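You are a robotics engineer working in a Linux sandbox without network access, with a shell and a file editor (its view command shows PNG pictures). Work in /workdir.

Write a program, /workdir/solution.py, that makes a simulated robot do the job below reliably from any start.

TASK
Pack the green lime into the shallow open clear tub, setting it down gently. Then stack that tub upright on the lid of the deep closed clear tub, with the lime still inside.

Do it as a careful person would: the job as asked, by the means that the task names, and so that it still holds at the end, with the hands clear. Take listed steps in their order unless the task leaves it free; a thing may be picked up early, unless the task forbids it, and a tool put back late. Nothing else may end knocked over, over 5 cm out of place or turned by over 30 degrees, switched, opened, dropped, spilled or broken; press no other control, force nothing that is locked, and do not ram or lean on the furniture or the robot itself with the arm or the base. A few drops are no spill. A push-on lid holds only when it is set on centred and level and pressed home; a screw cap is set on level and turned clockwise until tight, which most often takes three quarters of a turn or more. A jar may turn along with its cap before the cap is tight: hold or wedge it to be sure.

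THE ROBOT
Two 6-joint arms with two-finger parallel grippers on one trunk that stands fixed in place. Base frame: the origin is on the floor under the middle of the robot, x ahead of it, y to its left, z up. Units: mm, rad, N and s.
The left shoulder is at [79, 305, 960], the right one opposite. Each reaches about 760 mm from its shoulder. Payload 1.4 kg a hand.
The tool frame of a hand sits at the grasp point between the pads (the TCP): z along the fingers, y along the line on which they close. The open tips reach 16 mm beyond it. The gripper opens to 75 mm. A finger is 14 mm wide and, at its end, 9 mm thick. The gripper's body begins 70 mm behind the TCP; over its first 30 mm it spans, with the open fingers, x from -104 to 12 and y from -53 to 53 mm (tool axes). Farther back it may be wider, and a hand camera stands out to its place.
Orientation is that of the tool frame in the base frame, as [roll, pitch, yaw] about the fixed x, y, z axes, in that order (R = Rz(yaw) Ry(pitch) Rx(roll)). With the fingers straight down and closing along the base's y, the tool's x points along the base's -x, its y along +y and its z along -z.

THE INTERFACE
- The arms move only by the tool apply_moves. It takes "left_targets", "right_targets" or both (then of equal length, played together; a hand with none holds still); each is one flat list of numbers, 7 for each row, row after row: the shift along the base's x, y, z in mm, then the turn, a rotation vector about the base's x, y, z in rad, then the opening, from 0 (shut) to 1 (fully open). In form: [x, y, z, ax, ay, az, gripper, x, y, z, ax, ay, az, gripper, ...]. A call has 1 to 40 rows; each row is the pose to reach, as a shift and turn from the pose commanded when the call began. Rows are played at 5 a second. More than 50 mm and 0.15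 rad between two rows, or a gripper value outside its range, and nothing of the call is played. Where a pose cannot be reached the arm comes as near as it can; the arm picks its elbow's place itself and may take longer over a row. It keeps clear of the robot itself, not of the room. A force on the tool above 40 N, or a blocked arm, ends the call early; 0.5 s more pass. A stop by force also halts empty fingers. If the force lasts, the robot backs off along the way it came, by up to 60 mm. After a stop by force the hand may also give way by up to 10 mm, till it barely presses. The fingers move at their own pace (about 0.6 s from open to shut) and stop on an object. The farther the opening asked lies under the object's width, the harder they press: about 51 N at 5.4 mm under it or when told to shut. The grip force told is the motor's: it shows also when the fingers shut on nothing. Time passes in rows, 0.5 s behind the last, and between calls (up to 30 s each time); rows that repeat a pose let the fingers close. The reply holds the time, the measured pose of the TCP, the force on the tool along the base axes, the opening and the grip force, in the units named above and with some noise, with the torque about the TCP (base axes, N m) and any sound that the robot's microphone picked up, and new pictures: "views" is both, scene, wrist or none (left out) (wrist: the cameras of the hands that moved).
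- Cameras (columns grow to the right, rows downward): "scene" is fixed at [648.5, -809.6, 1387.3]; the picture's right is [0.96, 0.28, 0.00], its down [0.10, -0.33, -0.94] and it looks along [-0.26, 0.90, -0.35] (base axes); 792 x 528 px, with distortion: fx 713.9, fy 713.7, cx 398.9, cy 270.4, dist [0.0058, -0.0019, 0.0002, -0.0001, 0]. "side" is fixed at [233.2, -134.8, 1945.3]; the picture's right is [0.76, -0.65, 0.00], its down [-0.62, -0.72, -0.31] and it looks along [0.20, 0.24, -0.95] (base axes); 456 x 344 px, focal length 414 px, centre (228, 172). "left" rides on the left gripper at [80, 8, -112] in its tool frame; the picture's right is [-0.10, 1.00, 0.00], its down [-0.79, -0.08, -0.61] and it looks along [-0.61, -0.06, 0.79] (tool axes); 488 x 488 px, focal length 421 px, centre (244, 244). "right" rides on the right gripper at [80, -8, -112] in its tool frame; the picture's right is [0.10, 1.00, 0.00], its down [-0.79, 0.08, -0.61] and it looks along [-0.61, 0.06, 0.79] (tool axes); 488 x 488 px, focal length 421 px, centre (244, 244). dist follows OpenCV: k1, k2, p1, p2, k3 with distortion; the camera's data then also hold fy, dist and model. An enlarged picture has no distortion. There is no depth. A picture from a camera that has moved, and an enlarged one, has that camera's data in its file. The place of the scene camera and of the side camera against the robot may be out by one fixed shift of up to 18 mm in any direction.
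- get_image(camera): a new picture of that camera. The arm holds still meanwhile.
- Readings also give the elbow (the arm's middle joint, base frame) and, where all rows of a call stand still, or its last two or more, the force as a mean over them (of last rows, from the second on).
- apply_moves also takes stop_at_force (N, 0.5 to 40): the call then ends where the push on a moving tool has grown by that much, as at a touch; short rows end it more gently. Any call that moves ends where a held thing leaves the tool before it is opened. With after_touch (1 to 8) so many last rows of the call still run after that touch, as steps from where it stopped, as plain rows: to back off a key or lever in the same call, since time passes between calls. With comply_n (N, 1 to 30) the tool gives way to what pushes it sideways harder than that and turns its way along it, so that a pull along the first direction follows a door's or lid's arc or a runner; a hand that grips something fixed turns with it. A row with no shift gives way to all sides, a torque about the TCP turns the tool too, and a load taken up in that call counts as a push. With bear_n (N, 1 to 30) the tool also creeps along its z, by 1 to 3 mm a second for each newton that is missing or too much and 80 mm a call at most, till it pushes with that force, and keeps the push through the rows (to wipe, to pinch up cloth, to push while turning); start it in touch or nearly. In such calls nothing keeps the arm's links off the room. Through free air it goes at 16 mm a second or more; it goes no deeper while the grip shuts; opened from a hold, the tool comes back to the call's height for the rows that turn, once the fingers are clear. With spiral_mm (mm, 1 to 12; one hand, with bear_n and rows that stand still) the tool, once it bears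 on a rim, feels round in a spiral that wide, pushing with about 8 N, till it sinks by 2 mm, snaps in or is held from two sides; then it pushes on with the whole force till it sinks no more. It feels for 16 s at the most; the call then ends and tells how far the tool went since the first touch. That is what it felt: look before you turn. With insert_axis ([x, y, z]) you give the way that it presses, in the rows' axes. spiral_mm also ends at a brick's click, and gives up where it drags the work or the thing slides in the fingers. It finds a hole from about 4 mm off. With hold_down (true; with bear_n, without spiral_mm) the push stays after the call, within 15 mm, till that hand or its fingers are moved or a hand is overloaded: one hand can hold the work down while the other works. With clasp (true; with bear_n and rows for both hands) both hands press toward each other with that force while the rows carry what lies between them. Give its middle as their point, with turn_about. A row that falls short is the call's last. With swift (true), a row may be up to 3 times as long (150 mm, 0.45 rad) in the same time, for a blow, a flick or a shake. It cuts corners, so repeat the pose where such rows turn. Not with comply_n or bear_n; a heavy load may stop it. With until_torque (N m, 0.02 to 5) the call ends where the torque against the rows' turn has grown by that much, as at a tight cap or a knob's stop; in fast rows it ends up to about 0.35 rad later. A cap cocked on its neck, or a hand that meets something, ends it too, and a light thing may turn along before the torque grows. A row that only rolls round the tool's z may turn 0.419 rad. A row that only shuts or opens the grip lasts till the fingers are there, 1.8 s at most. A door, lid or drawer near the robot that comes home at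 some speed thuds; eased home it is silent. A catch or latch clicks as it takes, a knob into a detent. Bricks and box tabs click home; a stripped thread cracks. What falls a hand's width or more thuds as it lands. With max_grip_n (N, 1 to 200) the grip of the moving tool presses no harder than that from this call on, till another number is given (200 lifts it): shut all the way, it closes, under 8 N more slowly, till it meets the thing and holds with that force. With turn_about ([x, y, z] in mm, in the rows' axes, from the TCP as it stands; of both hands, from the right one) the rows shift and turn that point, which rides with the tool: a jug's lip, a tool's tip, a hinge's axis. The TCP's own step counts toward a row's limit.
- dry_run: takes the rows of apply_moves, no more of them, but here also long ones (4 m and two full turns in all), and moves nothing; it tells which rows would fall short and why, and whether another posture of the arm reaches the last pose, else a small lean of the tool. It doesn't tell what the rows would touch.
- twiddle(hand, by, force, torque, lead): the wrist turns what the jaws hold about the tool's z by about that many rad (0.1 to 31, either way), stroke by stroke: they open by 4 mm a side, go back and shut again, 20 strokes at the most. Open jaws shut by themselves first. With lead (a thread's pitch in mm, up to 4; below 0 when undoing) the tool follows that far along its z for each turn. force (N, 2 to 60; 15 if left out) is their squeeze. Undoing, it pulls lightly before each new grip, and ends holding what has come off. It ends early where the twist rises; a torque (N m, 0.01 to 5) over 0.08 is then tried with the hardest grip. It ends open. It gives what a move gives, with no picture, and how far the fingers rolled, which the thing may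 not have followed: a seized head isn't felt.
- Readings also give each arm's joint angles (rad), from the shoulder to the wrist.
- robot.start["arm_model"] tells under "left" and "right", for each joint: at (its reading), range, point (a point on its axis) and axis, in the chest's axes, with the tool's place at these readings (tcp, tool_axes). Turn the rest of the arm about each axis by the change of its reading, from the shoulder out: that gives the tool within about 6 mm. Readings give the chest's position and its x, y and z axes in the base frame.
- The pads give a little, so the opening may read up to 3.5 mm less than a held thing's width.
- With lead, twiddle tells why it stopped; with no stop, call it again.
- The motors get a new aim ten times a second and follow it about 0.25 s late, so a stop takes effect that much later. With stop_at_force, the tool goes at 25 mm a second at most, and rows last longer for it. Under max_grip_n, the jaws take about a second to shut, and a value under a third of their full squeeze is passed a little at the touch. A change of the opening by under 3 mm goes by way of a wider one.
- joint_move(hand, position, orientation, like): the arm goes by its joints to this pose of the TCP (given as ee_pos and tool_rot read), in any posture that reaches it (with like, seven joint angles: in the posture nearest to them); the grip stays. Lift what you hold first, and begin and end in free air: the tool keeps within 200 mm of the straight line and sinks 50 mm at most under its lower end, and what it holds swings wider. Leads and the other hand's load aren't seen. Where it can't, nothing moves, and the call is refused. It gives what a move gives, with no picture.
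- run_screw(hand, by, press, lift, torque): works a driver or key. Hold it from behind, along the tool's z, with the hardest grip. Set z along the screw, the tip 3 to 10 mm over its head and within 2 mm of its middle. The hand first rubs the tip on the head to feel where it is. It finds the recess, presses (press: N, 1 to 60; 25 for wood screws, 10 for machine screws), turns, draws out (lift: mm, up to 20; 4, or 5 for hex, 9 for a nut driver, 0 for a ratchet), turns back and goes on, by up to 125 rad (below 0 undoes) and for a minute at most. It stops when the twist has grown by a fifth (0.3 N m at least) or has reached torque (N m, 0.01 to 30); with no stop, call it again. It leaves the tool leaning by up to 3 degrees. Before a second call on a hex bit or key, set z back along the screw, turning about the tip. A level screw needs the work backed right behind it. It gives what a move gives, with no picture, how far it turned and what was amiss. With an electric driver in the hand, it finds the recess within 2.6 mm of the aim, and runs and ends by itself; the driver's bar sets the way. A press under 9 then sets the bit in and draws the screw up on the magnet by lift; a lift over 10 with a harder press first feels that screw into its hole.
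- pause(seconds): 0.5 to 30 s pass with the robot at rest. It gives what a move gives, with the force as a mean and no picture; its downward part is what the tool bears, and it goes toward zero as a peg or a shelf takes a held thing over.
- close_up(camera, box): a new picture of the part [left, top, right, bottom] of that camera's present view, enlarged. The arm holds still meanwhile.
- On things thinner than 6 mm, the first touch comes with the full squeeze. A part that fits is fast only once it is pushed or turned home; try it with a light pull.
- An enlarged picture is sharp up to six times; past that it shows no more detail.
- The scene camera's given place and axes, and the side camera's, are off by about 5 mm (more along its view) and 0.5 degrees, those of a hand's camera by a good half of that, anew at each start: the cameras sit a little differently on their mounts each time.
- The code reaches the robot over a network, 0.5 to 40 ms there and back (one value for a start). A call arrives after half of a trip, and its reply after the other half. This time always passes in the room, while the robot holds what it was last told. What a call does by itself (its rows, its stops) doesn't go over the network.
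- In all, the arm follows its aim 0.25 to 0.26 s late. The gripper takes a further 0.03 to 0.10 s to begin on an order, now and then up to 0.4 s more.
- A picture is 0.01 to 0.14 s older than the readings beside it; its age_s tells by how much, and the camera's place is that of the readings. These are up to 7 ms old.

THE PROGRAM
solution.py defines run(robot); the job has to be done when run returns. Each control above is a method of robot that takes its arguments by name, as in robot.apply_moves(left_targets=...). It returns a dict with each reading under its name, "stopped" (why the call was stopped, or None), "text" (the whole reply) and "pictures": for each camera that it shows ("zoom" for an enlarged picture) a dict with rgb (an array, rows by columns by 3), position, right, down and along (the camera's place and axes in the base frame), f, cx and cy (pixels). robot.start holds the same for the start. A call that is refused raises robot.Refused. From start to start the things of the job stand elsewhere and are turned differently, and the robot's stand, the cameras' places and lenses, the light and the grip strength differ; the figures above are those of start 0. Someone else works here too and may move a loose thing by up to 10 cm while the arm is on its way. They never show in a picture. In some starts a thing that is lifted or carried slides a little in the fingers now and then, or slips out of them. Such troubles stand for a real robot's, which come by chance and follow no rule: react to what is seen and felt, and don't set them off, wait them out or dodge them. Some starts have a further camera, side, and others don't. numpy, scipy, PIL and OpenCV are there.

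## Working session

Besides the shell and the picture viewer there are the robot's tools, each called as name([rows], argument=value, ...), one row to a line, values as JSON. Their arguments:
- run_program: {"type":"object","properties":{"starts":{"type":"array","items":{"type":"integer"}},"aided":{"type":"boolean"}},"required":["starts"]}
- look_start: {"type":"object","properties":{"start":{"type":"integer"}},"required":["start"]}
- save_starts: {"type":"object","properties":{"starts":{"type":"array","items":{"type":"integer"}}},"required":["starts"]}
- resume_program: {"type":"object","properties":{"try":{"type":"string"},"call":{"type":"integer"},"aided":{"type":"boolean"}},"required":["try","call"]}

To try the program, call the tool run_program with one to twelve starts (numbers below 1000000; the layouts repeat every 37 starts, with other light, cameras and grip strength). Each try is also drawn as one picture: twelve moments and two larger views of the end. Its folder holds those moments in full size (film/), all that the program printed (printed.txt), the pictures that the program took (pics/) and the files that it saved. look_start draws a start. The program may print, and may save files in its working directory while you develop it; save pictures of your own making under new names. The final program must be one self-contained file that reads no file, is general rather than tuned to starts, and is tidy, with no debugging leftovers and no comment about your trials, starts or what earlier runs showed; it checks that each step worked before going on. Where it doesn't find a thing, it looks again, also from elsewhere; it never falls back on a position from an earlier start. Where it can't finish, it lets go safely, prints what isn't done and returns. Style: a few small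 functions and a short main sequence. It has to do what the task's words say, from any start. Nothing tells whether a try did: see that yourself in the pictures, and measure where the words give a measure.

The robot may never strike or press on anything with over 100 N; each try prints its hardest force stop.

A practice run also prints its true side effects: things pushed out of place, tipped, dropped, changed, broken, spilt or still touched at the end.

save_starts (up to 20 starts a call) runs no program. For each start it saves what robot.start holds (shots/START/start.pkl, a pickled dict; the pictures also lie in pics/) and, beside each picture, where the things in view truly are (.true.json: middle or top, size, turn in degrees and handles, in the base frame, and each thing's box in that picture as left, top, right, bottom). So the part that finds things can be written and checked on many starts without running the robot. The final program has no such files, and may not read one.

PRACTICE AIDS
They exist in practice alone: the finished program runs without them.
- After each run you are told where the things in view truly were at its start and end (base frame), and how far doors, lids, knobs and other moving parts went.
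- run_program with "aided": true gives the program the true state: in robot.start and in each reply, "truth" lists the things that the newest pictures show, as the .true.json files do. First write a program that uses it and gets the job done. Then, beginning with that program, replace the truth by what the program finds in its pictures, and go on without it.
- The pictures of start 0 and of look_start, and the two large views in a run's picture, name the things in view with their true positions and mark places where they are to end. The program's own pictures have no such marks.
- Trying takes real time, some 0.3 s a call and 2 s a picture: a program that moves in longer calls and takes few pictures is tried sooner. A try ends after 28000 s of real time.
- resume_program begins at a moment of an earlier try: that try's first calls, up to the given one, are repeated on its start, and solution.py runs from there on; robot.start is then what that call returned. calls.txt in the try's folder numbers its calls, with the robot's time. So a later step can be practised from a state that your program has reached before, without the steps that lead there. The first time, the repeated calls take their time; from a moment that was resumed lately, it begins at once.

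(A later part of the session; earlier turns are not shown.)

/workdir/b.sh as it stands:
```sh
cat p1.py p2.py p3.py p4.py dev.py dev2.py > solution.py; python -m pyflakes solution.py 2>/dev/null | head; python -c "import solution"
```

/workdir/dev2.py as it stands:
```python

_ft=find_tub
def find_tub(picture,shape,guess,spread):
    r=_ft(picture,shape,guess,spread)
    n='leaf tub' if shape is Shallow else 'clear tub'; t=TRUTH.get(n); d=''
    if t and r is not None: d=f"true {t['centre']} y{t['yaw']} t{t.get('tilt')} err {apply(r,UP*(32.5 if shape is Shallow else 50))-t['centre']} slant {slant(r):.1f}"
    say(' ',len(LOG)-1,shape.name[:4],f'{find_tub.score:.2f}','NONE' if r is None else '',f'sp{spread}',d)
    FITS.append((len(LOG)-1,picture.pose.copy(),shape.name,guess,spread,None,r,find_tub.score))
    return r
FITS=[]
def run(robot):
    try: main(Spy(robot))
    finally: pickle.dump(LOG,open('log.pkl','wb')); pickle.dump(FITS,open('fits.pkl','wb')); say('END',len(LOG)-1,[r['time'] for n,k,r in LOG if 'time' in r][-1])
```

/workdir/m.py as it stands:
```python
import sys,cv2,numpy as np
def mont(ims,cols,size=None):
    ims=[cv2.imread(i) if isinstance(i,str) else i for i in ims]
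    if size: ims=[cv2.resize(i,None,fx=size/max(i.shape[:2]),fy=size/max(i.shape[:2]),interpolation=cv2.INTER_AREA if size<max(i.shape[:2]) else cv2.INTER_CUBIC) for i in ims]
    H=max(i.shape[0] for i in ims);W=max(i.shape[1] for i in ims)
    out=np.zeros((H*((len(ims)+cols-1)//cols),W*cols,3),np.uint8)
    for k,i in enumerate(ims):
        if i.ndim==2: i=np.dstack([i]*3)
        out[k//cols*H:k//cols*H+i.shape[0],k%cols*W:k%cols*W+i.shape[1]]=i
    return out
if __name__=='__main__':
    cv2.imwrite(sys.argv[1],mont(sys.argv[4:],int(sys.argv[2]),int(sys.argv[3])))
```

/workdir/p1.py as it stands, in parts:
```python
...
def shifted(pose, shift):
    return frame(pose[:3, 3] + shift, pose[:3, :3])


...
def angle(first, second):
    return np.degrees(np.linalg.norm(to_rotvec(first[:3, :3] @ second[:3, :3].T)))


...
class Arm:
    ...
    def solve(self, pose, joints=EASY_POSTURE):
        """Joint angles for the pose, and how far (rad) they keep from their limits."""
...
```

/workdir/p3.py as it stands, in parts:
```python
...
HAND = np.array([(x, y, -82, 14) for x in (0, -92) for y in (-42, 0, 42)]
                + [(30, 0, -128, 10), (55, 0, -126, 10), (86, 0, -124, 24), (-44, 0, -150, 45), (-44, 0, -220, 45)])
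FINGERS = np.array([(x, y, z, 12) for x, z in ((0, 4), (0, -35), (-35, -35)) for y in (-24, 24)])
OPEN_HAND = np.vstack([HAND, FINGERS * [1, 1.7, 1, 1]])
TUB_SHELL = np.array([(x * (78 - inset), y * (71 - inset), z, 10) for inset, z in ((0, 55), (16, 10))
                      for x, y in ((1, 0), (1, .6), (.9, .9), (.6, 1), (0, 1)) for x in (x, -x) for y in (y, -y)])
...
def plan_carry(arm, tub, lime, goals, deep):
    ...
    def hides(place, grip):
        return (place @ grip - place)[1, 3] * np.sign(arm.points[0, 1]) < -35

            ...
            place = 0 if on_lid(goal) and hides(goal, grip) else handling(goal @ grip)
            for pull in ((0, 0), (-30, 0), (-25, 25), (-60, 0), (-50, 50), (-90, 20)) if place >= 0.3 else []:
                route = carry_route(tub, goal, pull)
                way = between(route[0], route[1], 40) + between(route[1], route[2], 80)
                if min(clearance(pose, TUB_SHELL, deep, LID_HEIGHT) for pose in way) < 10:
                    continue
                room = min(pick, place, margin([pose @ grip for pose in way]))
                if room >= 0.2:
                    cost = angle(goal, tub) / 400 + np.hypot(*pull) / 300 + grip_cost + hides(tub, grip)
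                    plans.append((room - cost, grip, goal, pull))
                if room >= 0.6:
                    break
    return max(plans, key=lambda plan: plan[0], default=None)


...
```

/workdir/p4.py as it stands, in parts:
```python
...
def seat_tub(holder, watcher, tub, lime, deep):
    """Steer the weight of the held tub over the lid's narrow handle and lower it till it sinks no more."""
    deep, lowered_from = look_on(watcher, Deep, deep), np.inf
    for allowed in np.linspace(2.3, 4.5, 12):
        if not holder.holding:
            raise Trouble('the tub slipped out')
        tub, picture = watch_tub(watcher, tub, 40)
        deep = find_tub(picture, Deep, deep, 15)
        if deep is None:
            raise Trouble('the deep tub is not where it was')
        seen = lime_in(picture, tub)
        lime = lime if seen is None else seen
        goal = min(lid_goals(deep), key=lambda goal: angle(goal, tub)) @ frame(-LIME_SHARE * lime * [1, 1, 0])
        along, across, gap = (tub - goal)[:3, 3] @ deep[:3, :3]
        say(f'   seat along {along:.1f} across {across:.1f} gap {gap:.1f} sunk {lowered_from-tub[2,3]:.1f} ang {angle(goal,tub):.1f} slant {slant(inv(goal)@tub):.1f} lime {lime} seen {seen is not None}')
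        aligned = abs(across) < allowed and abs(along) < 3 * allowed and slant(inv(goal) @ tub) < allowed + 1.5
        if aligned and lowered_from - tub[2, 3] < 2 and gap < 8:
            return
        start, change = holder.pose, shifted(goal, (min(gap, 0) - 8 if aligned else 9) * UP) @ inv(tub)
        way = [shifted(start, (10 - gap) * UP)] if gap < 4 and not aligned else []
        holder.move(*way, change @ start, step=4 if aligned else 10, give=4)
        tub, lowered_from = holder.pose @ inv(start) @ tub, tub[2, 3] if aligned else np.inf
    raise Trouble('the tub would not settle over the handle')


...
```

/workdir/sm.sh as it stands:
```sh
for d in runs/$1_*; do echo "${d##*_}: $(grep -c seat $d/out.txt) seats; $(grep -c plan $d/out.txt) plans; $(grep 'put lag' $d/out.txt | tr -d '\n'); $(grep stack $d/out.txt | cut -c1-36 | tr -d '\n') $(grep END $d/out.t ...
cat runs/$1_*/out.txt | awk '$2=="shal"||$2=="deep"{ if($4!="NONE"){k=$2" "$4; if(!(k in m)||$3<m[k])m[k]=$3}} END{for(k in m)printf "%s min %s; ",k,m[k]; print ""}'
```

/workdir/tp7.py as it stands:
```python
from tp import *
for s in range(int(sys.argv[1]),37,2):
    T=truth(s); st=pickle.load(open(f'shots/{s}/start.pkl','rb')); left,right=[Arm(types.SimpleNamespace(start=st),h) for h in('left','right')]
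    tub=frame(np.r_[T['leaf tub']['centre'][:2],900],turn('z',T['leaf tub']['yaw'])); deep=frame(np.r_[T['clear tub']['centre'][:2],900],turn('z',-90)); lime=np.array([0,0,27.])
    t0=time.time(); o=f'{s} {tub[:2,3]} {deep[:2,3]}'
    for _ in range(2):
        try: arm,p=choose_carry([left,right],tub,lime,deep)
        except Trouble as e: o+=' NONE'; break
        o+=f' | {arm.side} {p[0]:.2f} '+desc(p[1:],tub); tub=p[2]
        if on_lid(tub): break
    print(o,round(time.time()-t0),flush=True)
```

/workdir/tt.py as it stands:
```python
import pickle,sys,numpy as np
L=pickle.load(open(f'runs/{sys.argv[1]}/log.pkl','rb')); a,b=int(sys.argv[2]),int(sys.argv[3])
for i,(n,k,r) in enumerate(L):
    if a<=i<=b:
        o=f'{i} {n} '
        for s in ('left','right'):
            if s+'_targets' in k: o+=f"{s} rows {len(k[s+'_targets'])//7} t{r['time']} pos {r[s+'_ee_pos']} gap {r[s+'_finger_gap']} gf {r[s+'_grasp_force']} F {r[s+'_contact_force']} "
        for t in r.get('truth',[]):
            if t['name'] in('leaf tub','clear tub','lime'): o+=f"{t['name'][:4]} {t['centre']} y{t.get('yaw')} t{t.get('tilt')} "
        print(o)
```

View /workdir/my/a.png

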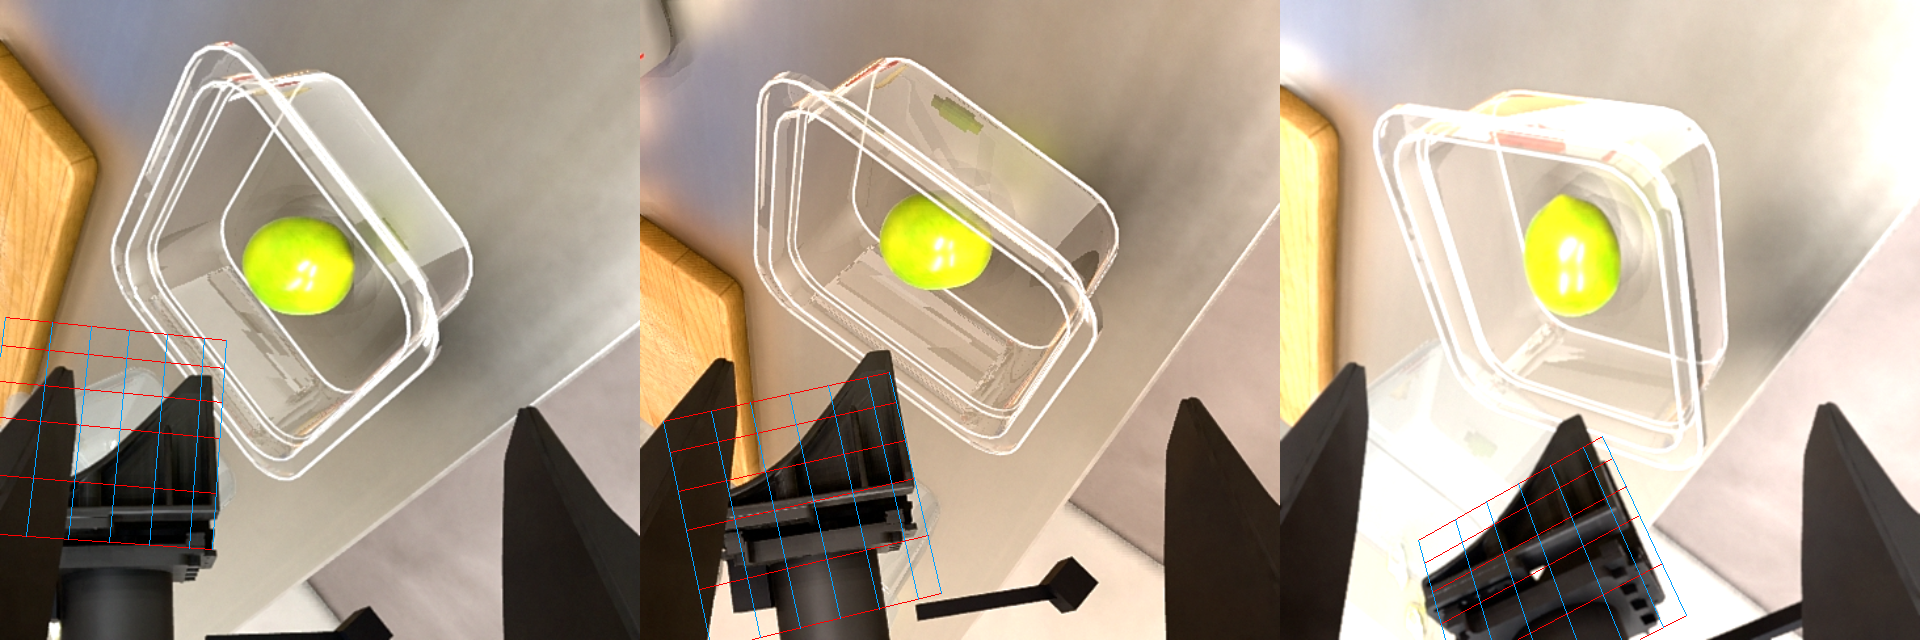

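```bash
cd /workdir && python - <<'E'
s=open('p3.py').read()
s=s.replace("""FINGERS = np.array([(x, y, z, 12) for x, z in ((0, 4), (0, -35), (-35, -35)) for y in (-24, 24)])
OPEN_HAND = np.vstack([HAND, FINGERS * [1, 1.7, 1, 1]])
""","""FINGERS = np.array([(x, side * y, z, 12) for side in (-1, 1)
                    for x, y, z in ((0, 24, 4), (0, 29, -35), (-35, 29, -35), (-65, 32, -58))])
OPEN_HAND = np.vstack([HAND, FINGERS * [1, 1.6, 1, 1]])
""")
s=s.replace("""                    cost = angle(goal, tub) / 400 + np.hypot(*pull) / 300 + grip_cost + hides(tub, grip)
""","""                    stretched = arm.solve(shifted(goal @ grip, [30, 0, 15]))[1] < 0.02
                    cost = angle(goal, tub) / 400 + np.hypot(*pull) / 300 + grip_cost + hides(tub, grip) + stretched / 2
""")
open('p3.py','w').write(s)
s=open('p4.py').read()
s=s.replace("step=4 if aligned else 10, give=4)","step=4 if aligned else 10, give=6)")
open('p4.py','w').write(s)
E
(python tp7.py 0 > my/t0.txt &  python tp7.py 1 > my/t1.txt; wait); sort -n my/t0.txt my/t1.txt | sed 's/grip //g; s/ az [-0-9]*//g' | cut -c1-150
```

```text
0 [557.  -4.] [490. 280.] | left 0.57 [36. 72. 29.] tilt 47 pull (-30, 0) swing 10 1
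1 [517. -55.] [540. 280.] | left 0.55 [36. 65. 29.] tilt 47 pull (0, 0) swing 23 1
2 [ 561. -111.] [590. 280.] | left -0.15 [39. 75. 38.] tilt 57 pull (-60, 0) swing 14 1
3 [540. -37.] [540. 330.] | left 0.53 [36. 72. 29.] tilt 47 pull (-30, 0) swing 28 1
4 [581.  16.] [590. 280.] | left 0.45 [36. 67. 35.] tilt 52 pull (0, 0) swing 20 1
5 [482. -53.] [540. 230.] | left 0.64 [30. 65. 29.] tilt 43 pull (0, 0) swing 24 1
6 [472. -52.] [490. 280.] | left 0.66 [30. 65. 29.] tilt 43 pull (0, 0) swing 14 1
7 [476. -69.] [540. 230.] | left 0.67 [30. 65. 29.] tilt 43 pull (0, 0) swing 12 1
8 [519. -14.] [540. 330.] | left 0.61 [36. 65. 29.] tilt 47 pull (0, 0) swing 37 1
9 [522.  22.] [590. 230.] | left 0.68 [-72. -25.  29.] tilt 38 pull (0, 0) swing 6 | left 0.35 [36. 67. 35.] tilt 52 pull (-30, 0) swing 0 8
10 [522.   4.] [540. 230.] | left 0.68 [-72. -13.  29.] tilt 25 pull (0, 0) swing 9 | left 0.60 [30. 65. 29.] tilt 43 pull (-30, 0) swing 0 8
11 [ 496. -121.] [540. 280.] | left 0.14 [36. 67. 35.] tilt 52 pull (-60, 0) swing 34 1
12 [545.   2.] [590. 280.] | left 0.27 [36. 67. 35.] tilt 52 pull (-25, 25) swing 45 1
13 [533.  76.] [540. 280.] | left 0.66 [-72. -10.  29.] tilt 22 pull (0, 0) swing 16 | left 0.70 [30. 65. 29.] tilt 43 pull (0, 0) swing 0 8
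14 [524. -86.] [540. 280.] | left 0.57 [36. 65. 29.] tilt 47 pull (-25, 25) swing 4 1
15 [ 553. -111.] [590. 280.] | left -0.03 [39. 75. 38.] tilt 57 pull (-30, 0) swing 7 1
16 [ 472. -158.] [540. 230.] | left 0.55 [36. 72. 29.] tilt 47 pull (-25, 25) swing 14 1
17 [476. -90.] [490. 230.] | left 0.25 [36. 72. 29.] tilt 47 pull (-50, 50) swing 42 1
18 [569. -38.] [540. 230.] | left 0.37 [39. 73. 32.] tilt 52 pull (-30, 0) swing 5 1
19 [530. -90.] [540. 230.] | left 0.02 [36. 72. 29.] tilt 47 pull (-50, 50) swing 39 1
20 [510.  -1.] [540. 230.] | left -0.14 [39. 75. 38.] tilt 57 pull (0, 0) swing 30 1
21 [602.  27.] [590. 230.] | right 0.67 [-65.  36.  29.] tilt 47 pull (0, 0) swing 11 | left 0.46 [39. 73. 32.] tilt 52 pull (-30, 0) swing 0 8
22 [500.  85.] [540. 330.] | right 0.64 [ 21. -65.  29.] tilt 34 pull (0, 0) swing 24 | left 0.70 [36. 65. 29.] tilt 47 pull (0, 0) swing 0 9
23 [484. -22.] [540. 280.] | left 0.66 [36. 72. 29.] tilt 47 pull (0, 0) swing 17 1
24 [550. -33.] [490. 280.] | left 0.59 [36. 72. 29.] tilt 47 pull (-30, 0) swing 4 1
25 [507. -16.] [540. 280.] | left 0.61 [30. 72. 29.] tilt 43 pull (0, 0) swing 36 2
26 [554. -48.] [540. 230.] | right 0.61 [ 13. -72.  29.] tilt 25 pull (0, 0) swing 37 | left 0.69 [36. 72. 29.] tilt 47 pull (0, 0) swing 0 9
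27 [554.  -8.] [540. 280.] | left 0.59 [36. 72. 29.] tilt 47 pull (-30, 0) swing 5 1
28 [465.  92.] [490. 330.] | left 0.68 [-65.  -6.  29.] tilt 19 pull (0, 0) swing 7 | left 0.70 [36. 72. 29.] tilt 47 pull (0, 0) swing 0 8
29 [559.  26.] [590. 330.] | left 0.10 [34. 68. 41.] tilt 57 pull (0, 0) swing 2 1
30 [563.   2.] [590. 280.] | left 0.46 [36. 67. 35.] tilt 52 pull (0, 0) swing 14 1
31 [598.   9.] [590. 230.] | right 0.61 [ 21. -72.  29.] tilt 34 pull (0, 0) swing 34 | left 0.46 [39. 73. 32.] tilt 52 pull (-30, 0) swing 0 7
32 [ 531. -163.] [590. 230.] | left 0.26 [36. 67. 35.] tilt 52 pull (-50, 50) swing 1 1
33 [447. -63.] [490. 230.] | left 0.68 [30. 65. 29.] tilt 43 pull (0, 0) swing 9 1
34 [472.  31.] [540. 330.] | left 0.68 [36. 72. 29.] tilt 47 pull (0, 0) swing 8 1
35 [ 503. -108.] [540. 330.] | left 0.53 [36. 65. 29.] tilt 47 pull (-30, 0) swing 10 1
36 [588.   8.] [590. 280.] | left 0.09 [36. 67. 35.] tilt 52 pull (-60, 0) swing 17 1
```

```bash
cd /workdir && sed -i 's/\[30, 0, 15\]))\[1\] < 0.02/[20, 0, 10]))[1] < 0.02/' p3.py && sh b.sh; (python tp7.py 0 > my/t0.txt &  python tp7.py 1 > my/t1.txt; wait); sort -n my/t0.txt my/t1.txt | sed 's/grip //g; s/ az [-0-9]*//g' | cut -c1-150 | grep "tilt 5[5-9]\|NONE"; for i in 1 2 3 4; do cp p$i.py old/p${i}_v3.py; done
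```

```text
20 [510.  -1.] [540. 230.] | left -0.14 [39. 75. 38.] tilt 57 pull (0, 0) swing 30 1
29 [559.  26.] [590. 330.] | left 0.10 [34. 68. 41.] tilt 57 pull (0, 0) swing 2 1
```

run_program(starts=[59,60,61,62,63,64,65,66,67,69,70,73], aided=true)

```text
start 59: the program ran to its end; ended at 263 s after 100 calls; force stops 0; side effects: none; picture: runs/028_start59/film.png
truly, at the start (base frame, mm): lime middle [489.0, -253.0, 923.0], turned 150.0 degrees; leaf tub middle [500.0, 85.0, 932.0], turned 156.0 degrees; tub lid middle [540.0, 330.0, 1006.0], turned -90.0 degrees; clear tub middle [540.0, 330.0, 950.0], turned -90.0 degrees; cloth drawer middle [577.0, 88.0, 731.0], slid to 0.0 (shut 0.0, open 380.0); sponge middle [715.0, -420.0, 916.0]; hard cheese middle [716.0, -152.0, 918.0], turned -75.0 degrees; baking drawer middle [577.0, 622.0, 731.0], slid to 0.0 (shut 0.0, open 380.0)
truly, at the end (base frame, mm): lime middle [548.0, 332.0, 1042.0], turned -146.0 degrees; leaf tub middle [540.0, 319.0, 1047.0], turned 179.0 degrees; tub lid middle [540.0, 330.0, 1006.0], turned -90.0 degrees; clear tub middle [540.0, 330.0, 950.0], turned -90.0 degrees
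truly, parts that move: cloth drawer slides from 0 (shut) to 380 (open) mm: 0 at the start, 0 to 0 on the way, 0 at the end; baking drawer slides from 0 (shut) to 380 (open) mm: 0 at the start, 0 to 0 on the way, 0 at the end; dial turns from 0 (shut) to 355 (open) degrees: 0 at the start, 0 to 0 on the way, 0 at the end
Done: the lime lies in the shallow tub, and that stands on the lid of the deep one.

start 60: the program ran to its end; ended at 179 s after 73 calls; force stops 0; side effects: none; picture: runs/028_start60/film.png
truly, at the start (base frame, mm): lime middle [651.0, -364.0, 923.0], turned -10.0 degrees; leaf tub middle [484.0, -22.0, 932.0], turned -107.0 degrees; tub lid middle [540.0, 280.0, 1006.0], turned -90.0 degrees; clear tub middle [540.0, 280.0, 950.0], turned -90.0 degrees; chicory leaf middle [503.0, 620.0, 907.0], turned -88.0 degrees; cloth drawer middle [577.0, 38.0, 731.0], slid to 0.0 (shut 0.0, open 380.0); baking drawer middle [577.0, 572.0, 731.0], slid to 0.0 (shut 0.0, open 380.0); hard cheese middle [716.0, -202.0, 918.0], turned -75.0 degrees; chicory leaf middle [583.0, 620.0, 906.0], turned -88.0 degrees; sponge middle [715.0, -470.0, 916.0]
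truly, at the end (base frame, mm): lime middle [541.0, 274.0, 1042.0], turned 43.0 degrees; leaf tub middle [542.0, 279.0, 1047.0], turned -90.0 degrees; tub lid middle [540.0, 280.0, 1006.0], turned -90.0 degrees; clear tub middle [540.0, 280.0, 950.0], turned -90.0 degrees; chicory leaf middle [503.0, 620.0, 907.0], turned -88.0 degrees
truly, parts that move: cloth drawer slides from 0 (shut) to 380 (open) mm: 0 at the start, 0 to 0 on the way, 0 at the end; baking drawer slides from 0 (shut) to 380 (open) mm: 0 at the start, 0 to 0 on the way, 0 at the end; dial turns from 0 (shut) to 355 (open) degrees: 0 at the start, 0 to 0 on the way, 0 at the end
Done: the lime lies in the shallow tub, and that stands on the lid of the deep one.

start 61: the program ran to its end; ended at 172 s after 68 calls; force stops 0; side effects: none; picture: runs/028_start61/film.png
truly, at the start (base frame, mm): lime middle [508.0, -292.0, 923.0], turned -100.0 degrees; leaf tub middle [550.0, -33.0, 932.0], turned 94.0 degrees; tub lid middle [490.0, 280.0, 1006.0], turned -90.0 degrees; clear tub middle [490.0, 280.0, 950.0], turned -90.0 degrees; chicory leaf middle [453.0, 620.0, 907.0], turned -88.0 degrees; baking drawer middle [527.0, 572.0, 731.0], slid to 0.0 (shut 0.0, open 380.0); chicory leaf middle [533.0, 620.0, 906.0], turned -88.0 degrees; sponge middle [665.0, -470.0, 916.0]; hard cheese middle [666.0, -202.0, 918.0], turned -75.0 degrees; cloth drawer middle [527.0, 38.0, 731.0], slid to 0.0 (shut 0.0, open 380.0); tin drawer middle [527.0, 572.0, 559.0], slid to 0.0 (shut 0.0, open 380.0)
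truly, at the end (base frame, mm): lime middle [499.0, 278.0, 1042.0], turned -77.0 degrees; leaf tub middle [490.0, 277.0, 1048.0], turned 90.0 degrees; tub lid middle [490.0, 280.0, 1006.0], turned -90.0 degrees; clear tub middle [490.0, 280.0, 950.0], turned -90.0 degrees; chicory leaf middle [453.0, 620.0, 907.0], turned -88.0 degrees; hard cheese middle [666.0, -202.0, 918.0], turned -75.0 degrees; chicory leaf middle [533.0, 620.0, 906.0], turned -88.0 degrees; sponge middle [665.0, -470.0, 916.0]
truly, parts that move: baking drawer slides from 0 (shut) to 380 (open) mm: 0 at the start, 0 to 0 on the way, 0 at the end; cloth drawer slides from 0 (shut) to 380 (open) mm: 0 at the start, 0 to 0 on the way, 0 at the end; tin drawer slides from 0 (shut) to 380 (open) mm: 0 at the start, 0 to 0 on the way, 0 at the end; dial turns from 0 (shut) to 355 (open) degrees: 0 at the start, 0 to 0 on the way, 0 at the end
Done: the lime lies in the shallow tub, and that stands on the lid of the deep one.

start 62: the program ran to its end; ended at 176 s after 68 calls; force stops 0; side effects: none; picture: runs/028_start62/film.png
truly, at the start (base frame, mm): lime middle [464.0, -364.0, 923.0], turned -117.0 degrees; leaf tub middle [507.0, -16.0, 932.0], turned 126.0 degrees; tub lid middle [540.0, 280.0, 1006.0], turned -90.0 degrees; clear tub middle [540.0, 280.0, 950.0], turned -90.0 degrees; chicory leaf middle [503.0, 620.0, 907.0], turned -88.0 degrees; low dariole mould middle [674.0, -718.0, 922.0], turned -90.0 degrees; sponge middle [715.0, -470.0, 916.0]; cloth drawer middle [577.0, 38.0, 731.0], slid to 0.0 (shut 0.0, open 380.0); baking drawer middle [577.0, 572.0, 731.0], slid to 0.0 (shut 0.0, open 380.0); steel kitchen scale middle [533.0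, -911.0, 910.0], turned -70.0 degrees; chicory leaf middle [583.0, 620.0, 906.0], turned -88.0 degrees
truly, at the end (base frame, mm): lime middle [538.0, 283.0, 1042.0], turned -112.0 degrees; leaf tub middle [540.0, 275.0, 1047.0], turned 90.0 degrees; tub lid middle [540.0, 280.0, 1006.0], turned -90.0 degrees; clear tub middle [540.0, 280.0, 950.0], turned -90.0 degrees; chicory leaf middle [503.0, 620.0, 907.0], turned -88.0 degrees
truly, parts that move: cloth drawer slides from 0 (shut) to 380 (open) mm: 0 at the start, 0 to 0 on the way, 0 at the end; baking drawer slides from 0 (shut) to 380 (open) mm: 0 at the start, 0 to 0 on the way, 0 at the end; dial turns from 0 (shut) to 355 (open) degrees: 0 at the start, 0 to 0 on the way, 0 at the end
Done: the lime lies in the shallow tub, and that stands on the lid of the deep one.

start 63: the program ran to its end; ended at 646 s after 318 calls; force stops 0; side effects: none; picture: runs/028_start63/film.png
truly, at the start (base frame, mm): lime middle [615.0, -239.0, 923.0], turned -52.0 degrees; leaf tub middle [554.0, -48.0, 932.0], turned -127.0 degrees; tub lid middle [540.0, 230.0, 1006.0], turned -90.0 degrees; clear tub middle [540.0, 230.0, 950.0], turned -90.0 degrees; chicory leaf middle [503.0, 570.0, 907.0], turned -88.0 degrees; baking drawer middle [577.0, 522.0, 731.0], slid to 0.0 (shut 0.0, open 380.0); chicory leaf middle [583.0, 570.0, 906.0], turned -88.0 degrees; hard cheese middle [716.0, -252.0, 918.0], turned -75.0 degrees; cloth drawer middle [577.0, -12.0, 731.0], slid to 0.0 (shut 0.0, open 380.0)
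truly, at the end (base frame, mm): lime middle [542.0, 234.0, 1042.0], turned 4.0 degrees; leaf tub middle [538.0, 224.0, 1047.0], turned -90.0 degrees; tub lid middle [540.0, 230.0, 1006.0], turned -90.0 degrees; clear tub middle [540.0, 230.0, 950.0], turned -90.0 degrees; chicory leaf middle [503.0, 570.0, 907.0], turned -88.0 degrees; chicory leaf middle [583.0, 570.0, 906.0], turned -88.0 degrees
truly, parts that move: baking drawer slides from 0 (shut) to 380 (open) mm: 0 at the start, 0 to 0 on the way, 0 at the end; cloth drawer slides from 0 (shut) to 380 (open) mm: 0 at the start, 0 to 0 on the way, 0 at the end; dial turns from 0 (shut) to 355 (open) degrees: 0 at the start, 0 to 0 on the way, 0 at the end
Trouble: the shallow tub keeps moving.
Trouble: the shallow tub keeps moving.
Trouble: the shallow tub keeps moving.
Trouble: the shallow tub keeps moving.
Trouble: the shallow tub keeps moving.
Trouble: the shallow tub keeps moving.
Trouble: the shallow tub keeps moving.
Done: the lime lies in the shallow tub, and that stands on the lid of the deep one.

start 64: the program ran to its end; ended at 176 s after 66 calls; force stops 0; side effects: none; picture: runs/028_start64/film.png
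truly, at the start (base frame, mm): lime middle [517.0, -228.0, 923.0], turned 108.0 degrees; leaf tub middle [554.0, -8.0, 932.0], turned 85.0 degrees; tub lid middle [540.0, 280.0, 1006.0], turned -90.0 degrees; clear tub middle [540.0, 280.0, 950.0], turned -90.0 degrees; chicory leaf middle [503.0, 620.0, 907.0], turned -88.0 degrees; cloth drawer middle [577.0, 38.0, 731.0], slid to 0.0 (shut 0.0, open 380.0); baking drawer middle [577.0, 572.0, 731.0], slid to 0.0 (shut 0.0, open 380.0); hard cheese middle [716.0, -202.0, 918.0], turned -75.0 degrees; chicory leaf middle [583.0, 620.0, 906.0], turned -88.0 degrees
truly, at the end (base frame, mm): lime middle [547.0, 279.0, 1042.0], turned 135.0 degrees; leaf tub middle [540.0, 278.0, 1047.0], turned 90.0 degrees; tub lid middle [540.0, 280.0, 1006.0], turned -90.0 degrees; clear tub middle [540.0, 280.0, 950.0], turned -90.0 degrees; chicory leaf middle [503.0, 620.0, 907.0], turned -88.0 degrees
truly, parts that move: cloth drawer slides from 0 (shut) to 380 (open) mm: 0 at the start, 0 to 0 on the way, 0 at the end; baking drawer slides from 0 (shut) to 380 (open) mm: 0 at the start, 0 to 0 on the way, 0 at the end; dial turns from 0 (shut) to 355 (open) degrees: 0 at the start, 0 to 0 on the way, 0 at the end
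Done: the lime lies in the shallow tub, and that stands on the lid of the deep one.

start 65: the program ran to its end; ended at 310 s after 125 calls; force stops 0; side effects: none; picture: runs/028_start65/film.png
truly, at the start (base frame, mm): lime middle [470.0, -137.0, 923.0], turned -96.0 degrees; leaf tub middle [465.0, 92.0, 932.0], turned 83.0 degrees; tub lid middle [490.0, 330.0, 1006.0], turned -90.0 degrees; clear tub middle [490.0, 330.0, 950.0], turned -90.0 degrees; sponge middle [665.0, -420.0, 916.0]; hard cheese middle [666.0, -152.0, 918.0], turned -75.0 degrees; low dariole mould middle [624.0, -668.0, 922.0], turned -90.0 degrees
truly, at the end (base frame, mm): lime middle [494.0, 324.0, 1042.0], turned -67.0 degrees; leaf tub middle [492.0, 325.0, 1047.0], turned 90.0 degrees; tub lid middle [490.0, 330.0, 1006.0], turned -90.0 degrees; clear tub middle [490.0, 330.0, 950.0], turned -90.0 degrees; sponge middle [665.0, -420.0, 916.0]; chicory leaf middle [453.0, 670.0, 907.0], turned -88.0 degrees
truly, parts that move: dial turns from 0 (shut) to 355 (open) degrees: 0 at the start, 0 to 0 on the way, 0 at the end; cloth drawer slides from 0 (shut) to 380 (open) mm: 0 at the start, 0 to 0 on the way, 0 at the end
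Trouble: the tub slid in the fingers.
Done: the lime lies in the shallow tub, and that stands on the lid of the deep one.

start 66: the program ran to its end; ended at 180 s after 68 calls; force stops 0; side effects: none; picture: runs/028_start66/film.png
truly, at the start (base frame, mm): lime middle [660.0, -321.0, 923.0], turned 14.0 degrees; leaf tub middle [559.0, 26.0, 932.0], turned -178.0 degrees; tub lid middle [590.0, 330.0, 1006.0], turned -90.0 degrees; clear tub middle [590.0, 330.0, 950.0], turned -90.0 degrees; cloth drawer middle [627.0, 88.0, 731.0], slid to 0.0 (shut 0.0, open 380.0)
truly, at the end (base frame, mm): lime middle [591.0, 330.0, 1042.0], turned 46.0 degrees; leaf tub middle [588.0, 330.0, 1047.0], turned -180.0 degrees; tub lid middle [590.0, 330.0, 1006.0], turned -90.0 degrees; clear tub middle [590.0, 330.0, 950.0], turned -90.0 degrees
truly, parts that move: cloth drawer slides from 0 (shut) to 380 (open) mm: 0 at the start, 0 to 0 on the way, 0 at the end; dial turns from 0 (shut) to 355 (open) degrees: 0 at the start, 0 to 0 on the way, 0 at the end; baking drawer slides from 0 (shut) to 380 (open) mm: 0 at the start, 0 to 0 on the way, 0 at the end
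Done: the lime lies in the shallow tub, and that stands on the lid of the deep one.

start 67: the program ran to its end; ended at 174 s after 70 calls; force stops 0; side effects: none; picture: runs/028_start67/film.png
truly, at the start (base frame, mm): lime middle [554.0, -249.0, 923.0], turned 29.0 degrees; leaf tub middle [563.0, 2.0, 932.0], turned 14.0 degrees; tub lid middle [590.0, 280.0, 1006.0], turned -90.0 degrees; clear tub middle [590.0, 280.0, 950.0], turned -90.0 degrees; chicory leaf middle [553.0, 620.0, 907.0], turned -88.0 degrees; cloth drawer middle [627.0, 38.0, 731.0], slid to 0.0 (shut 0.0, open 380.0); baking drawer middle [627.0, 572.0, 731.0], slid to 0.0 (shut 0.0, open 380.0)
truly, at the end (base frame, mm): lime middle [591.0, 270.0, 1042.0], turned 37.0 degrees; leaf tub middle [586.0, 274.0, 1047.0], turned -1.0 degrees; tub lid middle [590.0, 280.0, 1006.0], turned -90.0 degrees; clear tub middle [590.0, 280.0, 950.0], turned -90.0 degrees; chicory leaf middle [553.0, 620.0, 907.0], turned -88.0 degrees
truly, parts that move: cloth drawer slides from 0 (shut) to 380 (open) mm: 0 at the start, 0 to 0 on the way, 0 at the end; baking drawer slides from 0 (shut) to 380 (open) mm: 0 at the start, 0 to 0 on the way, 0 at the end; dial turns from 0 (shut) to 355 (open) degrees: 0 at the start, 0 to 0 on the way, 0 at the end
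Done: the lime lies in the shallow tub, and that stands on the lid of the deep one.

start 69: the program ran to its end; ended at 173 s after 69 calls; force stops 0; side effects: none; picture: runs/028_start69/film.png
truly, at the start (base frame, mm): lime middle [568.0, -436.0, 923.0], turned 52.0 degrees; leaf tub middle [531.0, -163.0, 932.0], turned -179.0 degrees; tub lid middle [590.0, 230.0, 1006.0], turned -90.0 degrees; clear tub middle [590.0, 230.0, 950.0], turned -90.0 degrees; chicory leaf middle [553.0, 570.0, 907.0], turned -88.0 degrees; baking drawer middle [627.0, 522.0, 731.0], slid to 0.0 (shut 0.0, open 380.0)
truly, at the end (base frame, mm): lime middle [600.0, 228.0, 1042.0], turned 75.0 degrees; leaf tub middle [589.0, 227.0, 1048.0], turned 180.0 degrees; tub lid middle [590.0, 230.0, 1006.0], turned -90.0 degrees; clear tub middle [590.0, 230.0, 950.0], turned -90.0 degrees; chicory leaf middle [553.0, 570.0, 907.0], turned -88.0 degrees
truly, parts that move: baking drawer slides from 0 (shut) to 380 (open) mm: 0 at the start, 0 to 0 on the way, 0 at the end; dial turns from 0 (shut) to 355 (open) degrees: 0 at the start, 0 to 0 on the way, 0 at the end; cloth drawer slides from 0 (shut) to 380 (open) mm: 0 at the start, 0 to 0 on the way, 0 at the end
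Done: the lime lies in the shallow tub, and that stands on the lid of the deep one.

start 70: the program ran to its end; ended at 162 s after 70 calls; force stops 0; side effects: none; picture: runs/028_start70/film.png
truly, at the start (base frame, mm): lime middle [526.0, -242.0, 923.0], turned 177.0 degrees; leaf tub middle [447.0, -63.0, 932.0], turned 171.0 degrees; tub lid middle [490.0, 230.0, 1006.0], turned -90.0 degrees; clear tub middle [490.0, 230.0, 950.0], turned -90.0 degrees; baking drawer middle [527.0, 522.0, 731.0], slid to 0.0 (shut 0.0, open 380.0); hard cheese middle [666.0, -252.0, 918.0], turned -75.0 degrees; sponge middle [665.0, -520.0, 916.0]; tin drawer middle [527.0, 522.0, 559.0], slid to 0.0 (shut 0.0, open 380.0)
truly, at the end (base frame, mm): lime middle [496.0, 230.0, 1042.0], turned -149.0 degrees; leaf tub middle [493.0, 223.0, 1047.0], turned -180.0 degrees; tub lid middle [490.0, 230.0, 1006.0], turned -90.0 degrees; clear tub middle [490.0, 230.0, 950.0], turned -90.0 degrees; chicory leaf middle [453.0, 570.0, 907.0], turned -88.0 degrees; chicory leaf middle [533.0, 570.0, 906.0], turned -88.0 degrees; hard cheese middle [666.0, -252.0, 918.0], turned -75.0 degrees
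truly, parts that move: baking drawer slides from 0 (shut) to 380 (open) mm: 0 at the start, 0 to 0 on the way, 0 at the end; tin drawer slides from 0 (shut) to 380 (open) mm: 0 at the start, 0 to 0 on the way, 0 at the end; dial turns from 0 (shut) to 355 (open) degrees: 0 at the start, 0 to 0 on the way, 0 at the end; cloth drawer slides from 0 (shut) to 380 (open) mm: 0 at the start, 0 to 0 on the way, 0 at the end
Done: the lime lies in the shallow tub, and that stands on the lid of the deep one.

start 73: the program ran to its end; ended at 174 s after 66 calls; force stops 0; side effects: none; picture: runs/028_start73/film.png
truly, at the start (base frame, mm): lime middle [525.0, -316.0, 923.0], turned 123.0 degrees; leaf tub middle [588.0, 8.0, 932.0], turned 163.0 degrees; tub lid middle [590.0, 280.0, 1006.0], turned -90.0 degrees; clear tub middle [590.0, 280.0, 950.0], turned -90.0 degrees; cloth drawer middle [627.0, 38.0, 731.0], slid to 0.0 (shut 0.0, open 380.0); baking drawer middle [627.0, 572.0, 731.0], slid to 0.0 (shut 0.0, open 380.0)
truly, at the end (base frame, mm): lime middle [596.0, 283.0, 1042.0], turned 171.0 degrees; leaf tub middle [587.0, 273.0, 1047.0], turned -180.0 degrees; tub lid middle [590.0, 280.0, 1006.0], turned -90.0 degrees; clear tub middle [590.0, 280.0, 950.0], turned -90.0 degrees; chicory leaf middle [553.0, 620.0, 907.0], turned -88.0 degrees
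truly, parts that move: cloth drawer slides from 0 (shut) to 380 (open) mm: 0 at the start, 0 to 0 on the way, 0 at the end; baking drawer slides from 0 (shut) to 380 (open) mm: 0 at the start, 0 to 0 on the way, 0 at the end; dial turns from 0 (shut) to 355 (open) degrees: 0 at the start, 0 to 0 on the way, 0 at the end
Done: the lime lies in the shallow tub, and that stands on the lid of the deep one.
```

```bash
cd /workdir && sh sm.sh 028 | cut -c1-110 | grep -v "^TROUBLE.*keeps"; cut -c1-150 runs/028_start63/out.txt | head -22; cat ov.py; grep "held off\|TROUB" runs/028_start65/out.txt
```

```text
start59: 5 seats; 2 plans;    put lag -3.6;    stack [  9.5  -0.9 114.6] 2.45669 END 100 262.6
start60: 6 seats; 1 plans;    put lag -5.8;    stack [ -3.9   2.  108.8] 1.56144 END 73 179.4
start61: 4 seats; 1 plans;    put lag 0.5;    stack [  1.   -1.3 112.2] 2.30912 END 68 171.9
start62: 4 seats; 1 plans;    put lag -5.0;    stack [  3.1   1.6 113.2] 1.28736 END 68 175.9
start63: 6 seats; 2 plans;    put lag 1.8;    stack [  4.1  -1.2 112.9] 1.99256 END 318 645.8
  51 shal 0.22 NONE sp15 
  55 shal 0.17 NONE sp15 
  142 shal 0.20 NONE sp15 
start64: 3 seats; 1 plans;    put lag 0.1;    stack [ -1.7   0.4 110.2] 1.83707 END 66 175.9
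start65: 4 seats; 3 plans;    put lag 0.5;    stack [  2.5   1.7 112. ] 2.51155 END 125 310.3
TROUBLE 79 the tub slid in the fingers
start66: 4 seats; 1 plans;    put lag -0.7;    stack [ -2.   -0.6 113.3] 0.72245 END 68 179.6
start67: 5 seats; 1 plans;    put lag -1.7;    stack [  3.8  -2.1 112.7] 1.31137 END 70 173.9
start69: 3 seats; 1 plans;    put lag -0.7;    stack [  2.1  -2.2 114.2] 2.28131 END 69 173.1
  4 shal 0.16 NONE sp130 
start70: 5 seats; 1 plans;    put lag -2.8;    stack [  5.1   1.8 112.7] 2.16046 END 70 162.1
start73: 3 seats; 1 plans;    put lag 3.8;    stack [  4.7  -1.7 112.8] 1.31215 END 66 174.0
shal sp50 min 0.61; deep sp50 min 0.42; shal sp15 min 0.34; deep sp15 min 0.42; deep sp130 min 0.36; shal sp13
  4 shal 0.67  sp130 true [554.0, -48.0, 932.0] y-127.0 t0 err [-3.  10.8 10.6] slant 3.9
round [548.6 -48.5 900. ] 0.0029574232326289225 None
  15 shal 0.55  sp130 true [554.0, -48.0, 932.0] y-127.0 t0 err [-3.6  0.2  0.8] slant 0.7
  17 shal 0.41  sp15 true [554.0, -48.0, 932.0] y-127.0 t0 err [12.5 11.  36.8] slant 5.6
  19 shal 0.60  sp130 true [554.0, -48.0, 932.0] y-127.0 t0 err [-13.4  -5.  -18.5] slant 2.5
  21 shal 0.40  sp15 true [554.0, -48.0, 932.0] y-127.0 t0 err [ 5.7  6.8 19.6] slant 2.6
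  23 shal 0.54  sp130 true [554.0, -48.0, 932.0] y-127.0 t0 err [ 4.7  3.  21.6] slant 2.7
  25 shal 0.39  sp15 true [554.0, -48.0, 932.0] y-127.0 t0 err [12.8 12.2 38.1] slant 5.9
TROUBLE 31 the shallow tub keeps moving
  34 shal 0.72  sp130 true [554.0, -48.0, 932.0] y-127.0 t0 err [-4.   0.8 -2. ] slant 0.3
round [551.  -46.8 900. ] 8.537736462515939e-07 None
  45 shal 0.61  sp130 true [554.0, -48.0, 932.0] y-127.0 t0 err [-2.2  1.7  3.2] slant 0.3
  47 shal 0.41  sp15 true [554.0, -48.0, 932.0] y-127.0 t0 err [13.3 11.  36.8] slant 5.6
  49 shal 0.65  sp130 true [554.0, -48.0, 932.0] y-127.0 t0 err [-20.4  -8.4 -31. ] slant 3.9
  51 shal 0.22 NONE sp15 
  53 shal 0.60  sp130 true [554.0, -48.0, 932.0] y-127.0 t0 err [-6.1 -2.3  3.6] slant 0.3
  55 shal 0.17 NONE sp15 
TROUBLE 61 the shallow tub keeps moving
  64 shal 0.72  sp130 true [554.0, -48.0, 932.0] y-127.0 t0 err [ 4.   7.7 27.3] slant 3.4
round [549.6 -45.2 900. ] 0.0019360806063755493 None
  75 shal 0.52  sp130 true [554.0, -48.0, 932.0] y-127.0 t0 err [-2.7  2.5  4.1] slant 0.5
  77 shal 0.36  sp15 true [554.0, -48.0, 932.0] y-127.0 t0 err [ 4.1  8.1 16.8] slant 2.6
# overlay fits: python ov.py run:call ...
import pickle,cv2,numpy as np,sys
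from m import mont
from tp import *
def load(run):
    if run not in load.c: load.c[run]=pickle.load(open(f'runs/{run}/log.pkl','rb')),pickle.load(open(f'runs/{run}/fits.pkl','rb'))
    return load.c[run]
load.c={}
def pic(run,c,pose=None):
    log,F=load(run); d=list(log[c][2]['pictures'].values())[0]; p=Picture(d,np.eye(4))
    if pose is not None: p.pose=pose
    return p
def over(p,items,text=''):
    im=np.ascontiguousarray(p.rgb[:,:,::-1]).astype(np.uint8)
    for sh,r in items:
        if r is not None:
            for u in p.project(apply(r,sh.outline(apply(inv(r),p.eye))[0])): cv2.circle(im,(int(u.real),int(u.imag)),1,(0,0,255),-1)
    cv2.putText(im,text,(5,475),0,.6,(0,255,255),2); return im
if __name__=='__main__':
  ims=[]
  for a in sys.argv[1:]:
    run,cs=a.split(':')
    for c in map(int,cs.split(',')):
        fs=[f for f in load(run)[1] if f[0]==c]; p=pic(run,c,fs[0][1] if fs else None)
        ims.append(over(p,[(Deep if f[2][0]=='d' else Shallow,f[6]) for f in fs],f"{run[4:]} {c} "+' '.join(f'{f[2][0]}{f[7]:.2f}' for f in fs)))
  cv2.imwrite('my/a.png',mont(ims,4))
   held off 3.7 ang 0.2
   held off 3.2 ang 0.5
   held off 40.0 ang 1.1
TROUBLE 79 the tub slid in the fingers
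   held off 7.9 ang 1.1
   held off 1.2 ang 0.3
```

```bash
cd /workdir && python ov.py 028_start63:15,17,19,21; python tt.py 028_start63 13 21 | cut -c1-200
```

```text
13 apply_moves right rows 8 t28.0 pos [611.4, -242.5, 1036.9] gap 51.3 gf 10.8 F [-5.2, -0.5, -1.4] lime [600.0, -241.0, 1015.0] y-51.0 t2 leaf [554.0, -48.0, 932.0] y-127.0 t0 clea [540.0, 230.0, 950
14 apply_moves right rows 12 t30.9 pos [421.0, -113.5, 1117.7] gap 51.3 gf 11.1 F [5.6, 1.7, 4.3] lime [421.0, -117.0, 1111.0] y-30.0 t1 leaf [554.0, -48.0, 932.0] y-127.0 t0 clea [540.0, 230.0, 950.0
15 get_image lime [421.0, -117.0, 1111.0] y-30.0 t1 leaf [554.0, -48.0, 932.0] y-127.0 t0 clea [540.0, 230.0, 950.0] y-90.0 t0 
16 apply_moves right rows 8 t34.5 pos [540.9, -50.7, 1026.1] gap 51.3 gf 11.6 F [-8.1, -4.1, -3.0] lime [529.0, -61.0, 986.0] y-31.0 t6 leaf [554.0, -48.0, 932.0] y-127.0 t0 clea [540.0, 230.0, 950.0]
17 get_image lime [528.0, -61.0, 986.0] y-31.0 t6 leaf [554.0, -48.0, 932.0] y-127.0 t0 clea [540.0, 230.0, 950.0] y-90.0 t0 
18 apply_moves right rows 8 t37.1 pos [421.9, -112.5, 1116.1] gap 51.3 gf 11.5 F [4.4, 3.0, 5.5] lime [424.0, -114.0, 1123.0] y-30.0 t1 leaf [554.0, -48.0, 932.0] y-127.0 t0 clea [540.0, 230.0, 950.0]
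19 get_image lime [423.0, -114.0, 1122.0] y-30.0 t1 leaf [554.0, -48.0, 932.0] y-127.0 t0 clea [540.0, 230.0, 950.0] y-90.0 t0 
20 apply_moves right rows 11 t40.9 pos [539.0, -52.9, 996.1] gap 51.3 gf 10.8 F [0.7, 0.6, -1.3] lime [531.0, -60.0, 986.0] y-30.0 t5 leaf [554.0, -48.0, 932.0] y-127.0 t0 clea [540.0, 230.0, 950.0] y
21 get_image lime [531.0, -60.0, 986.0] y-30.0 t5 leaf [554.0, -48.0, 932.0] y-127.0 t0 clea [540.0, 230.0, 950.0] y-90.0 t0 
```

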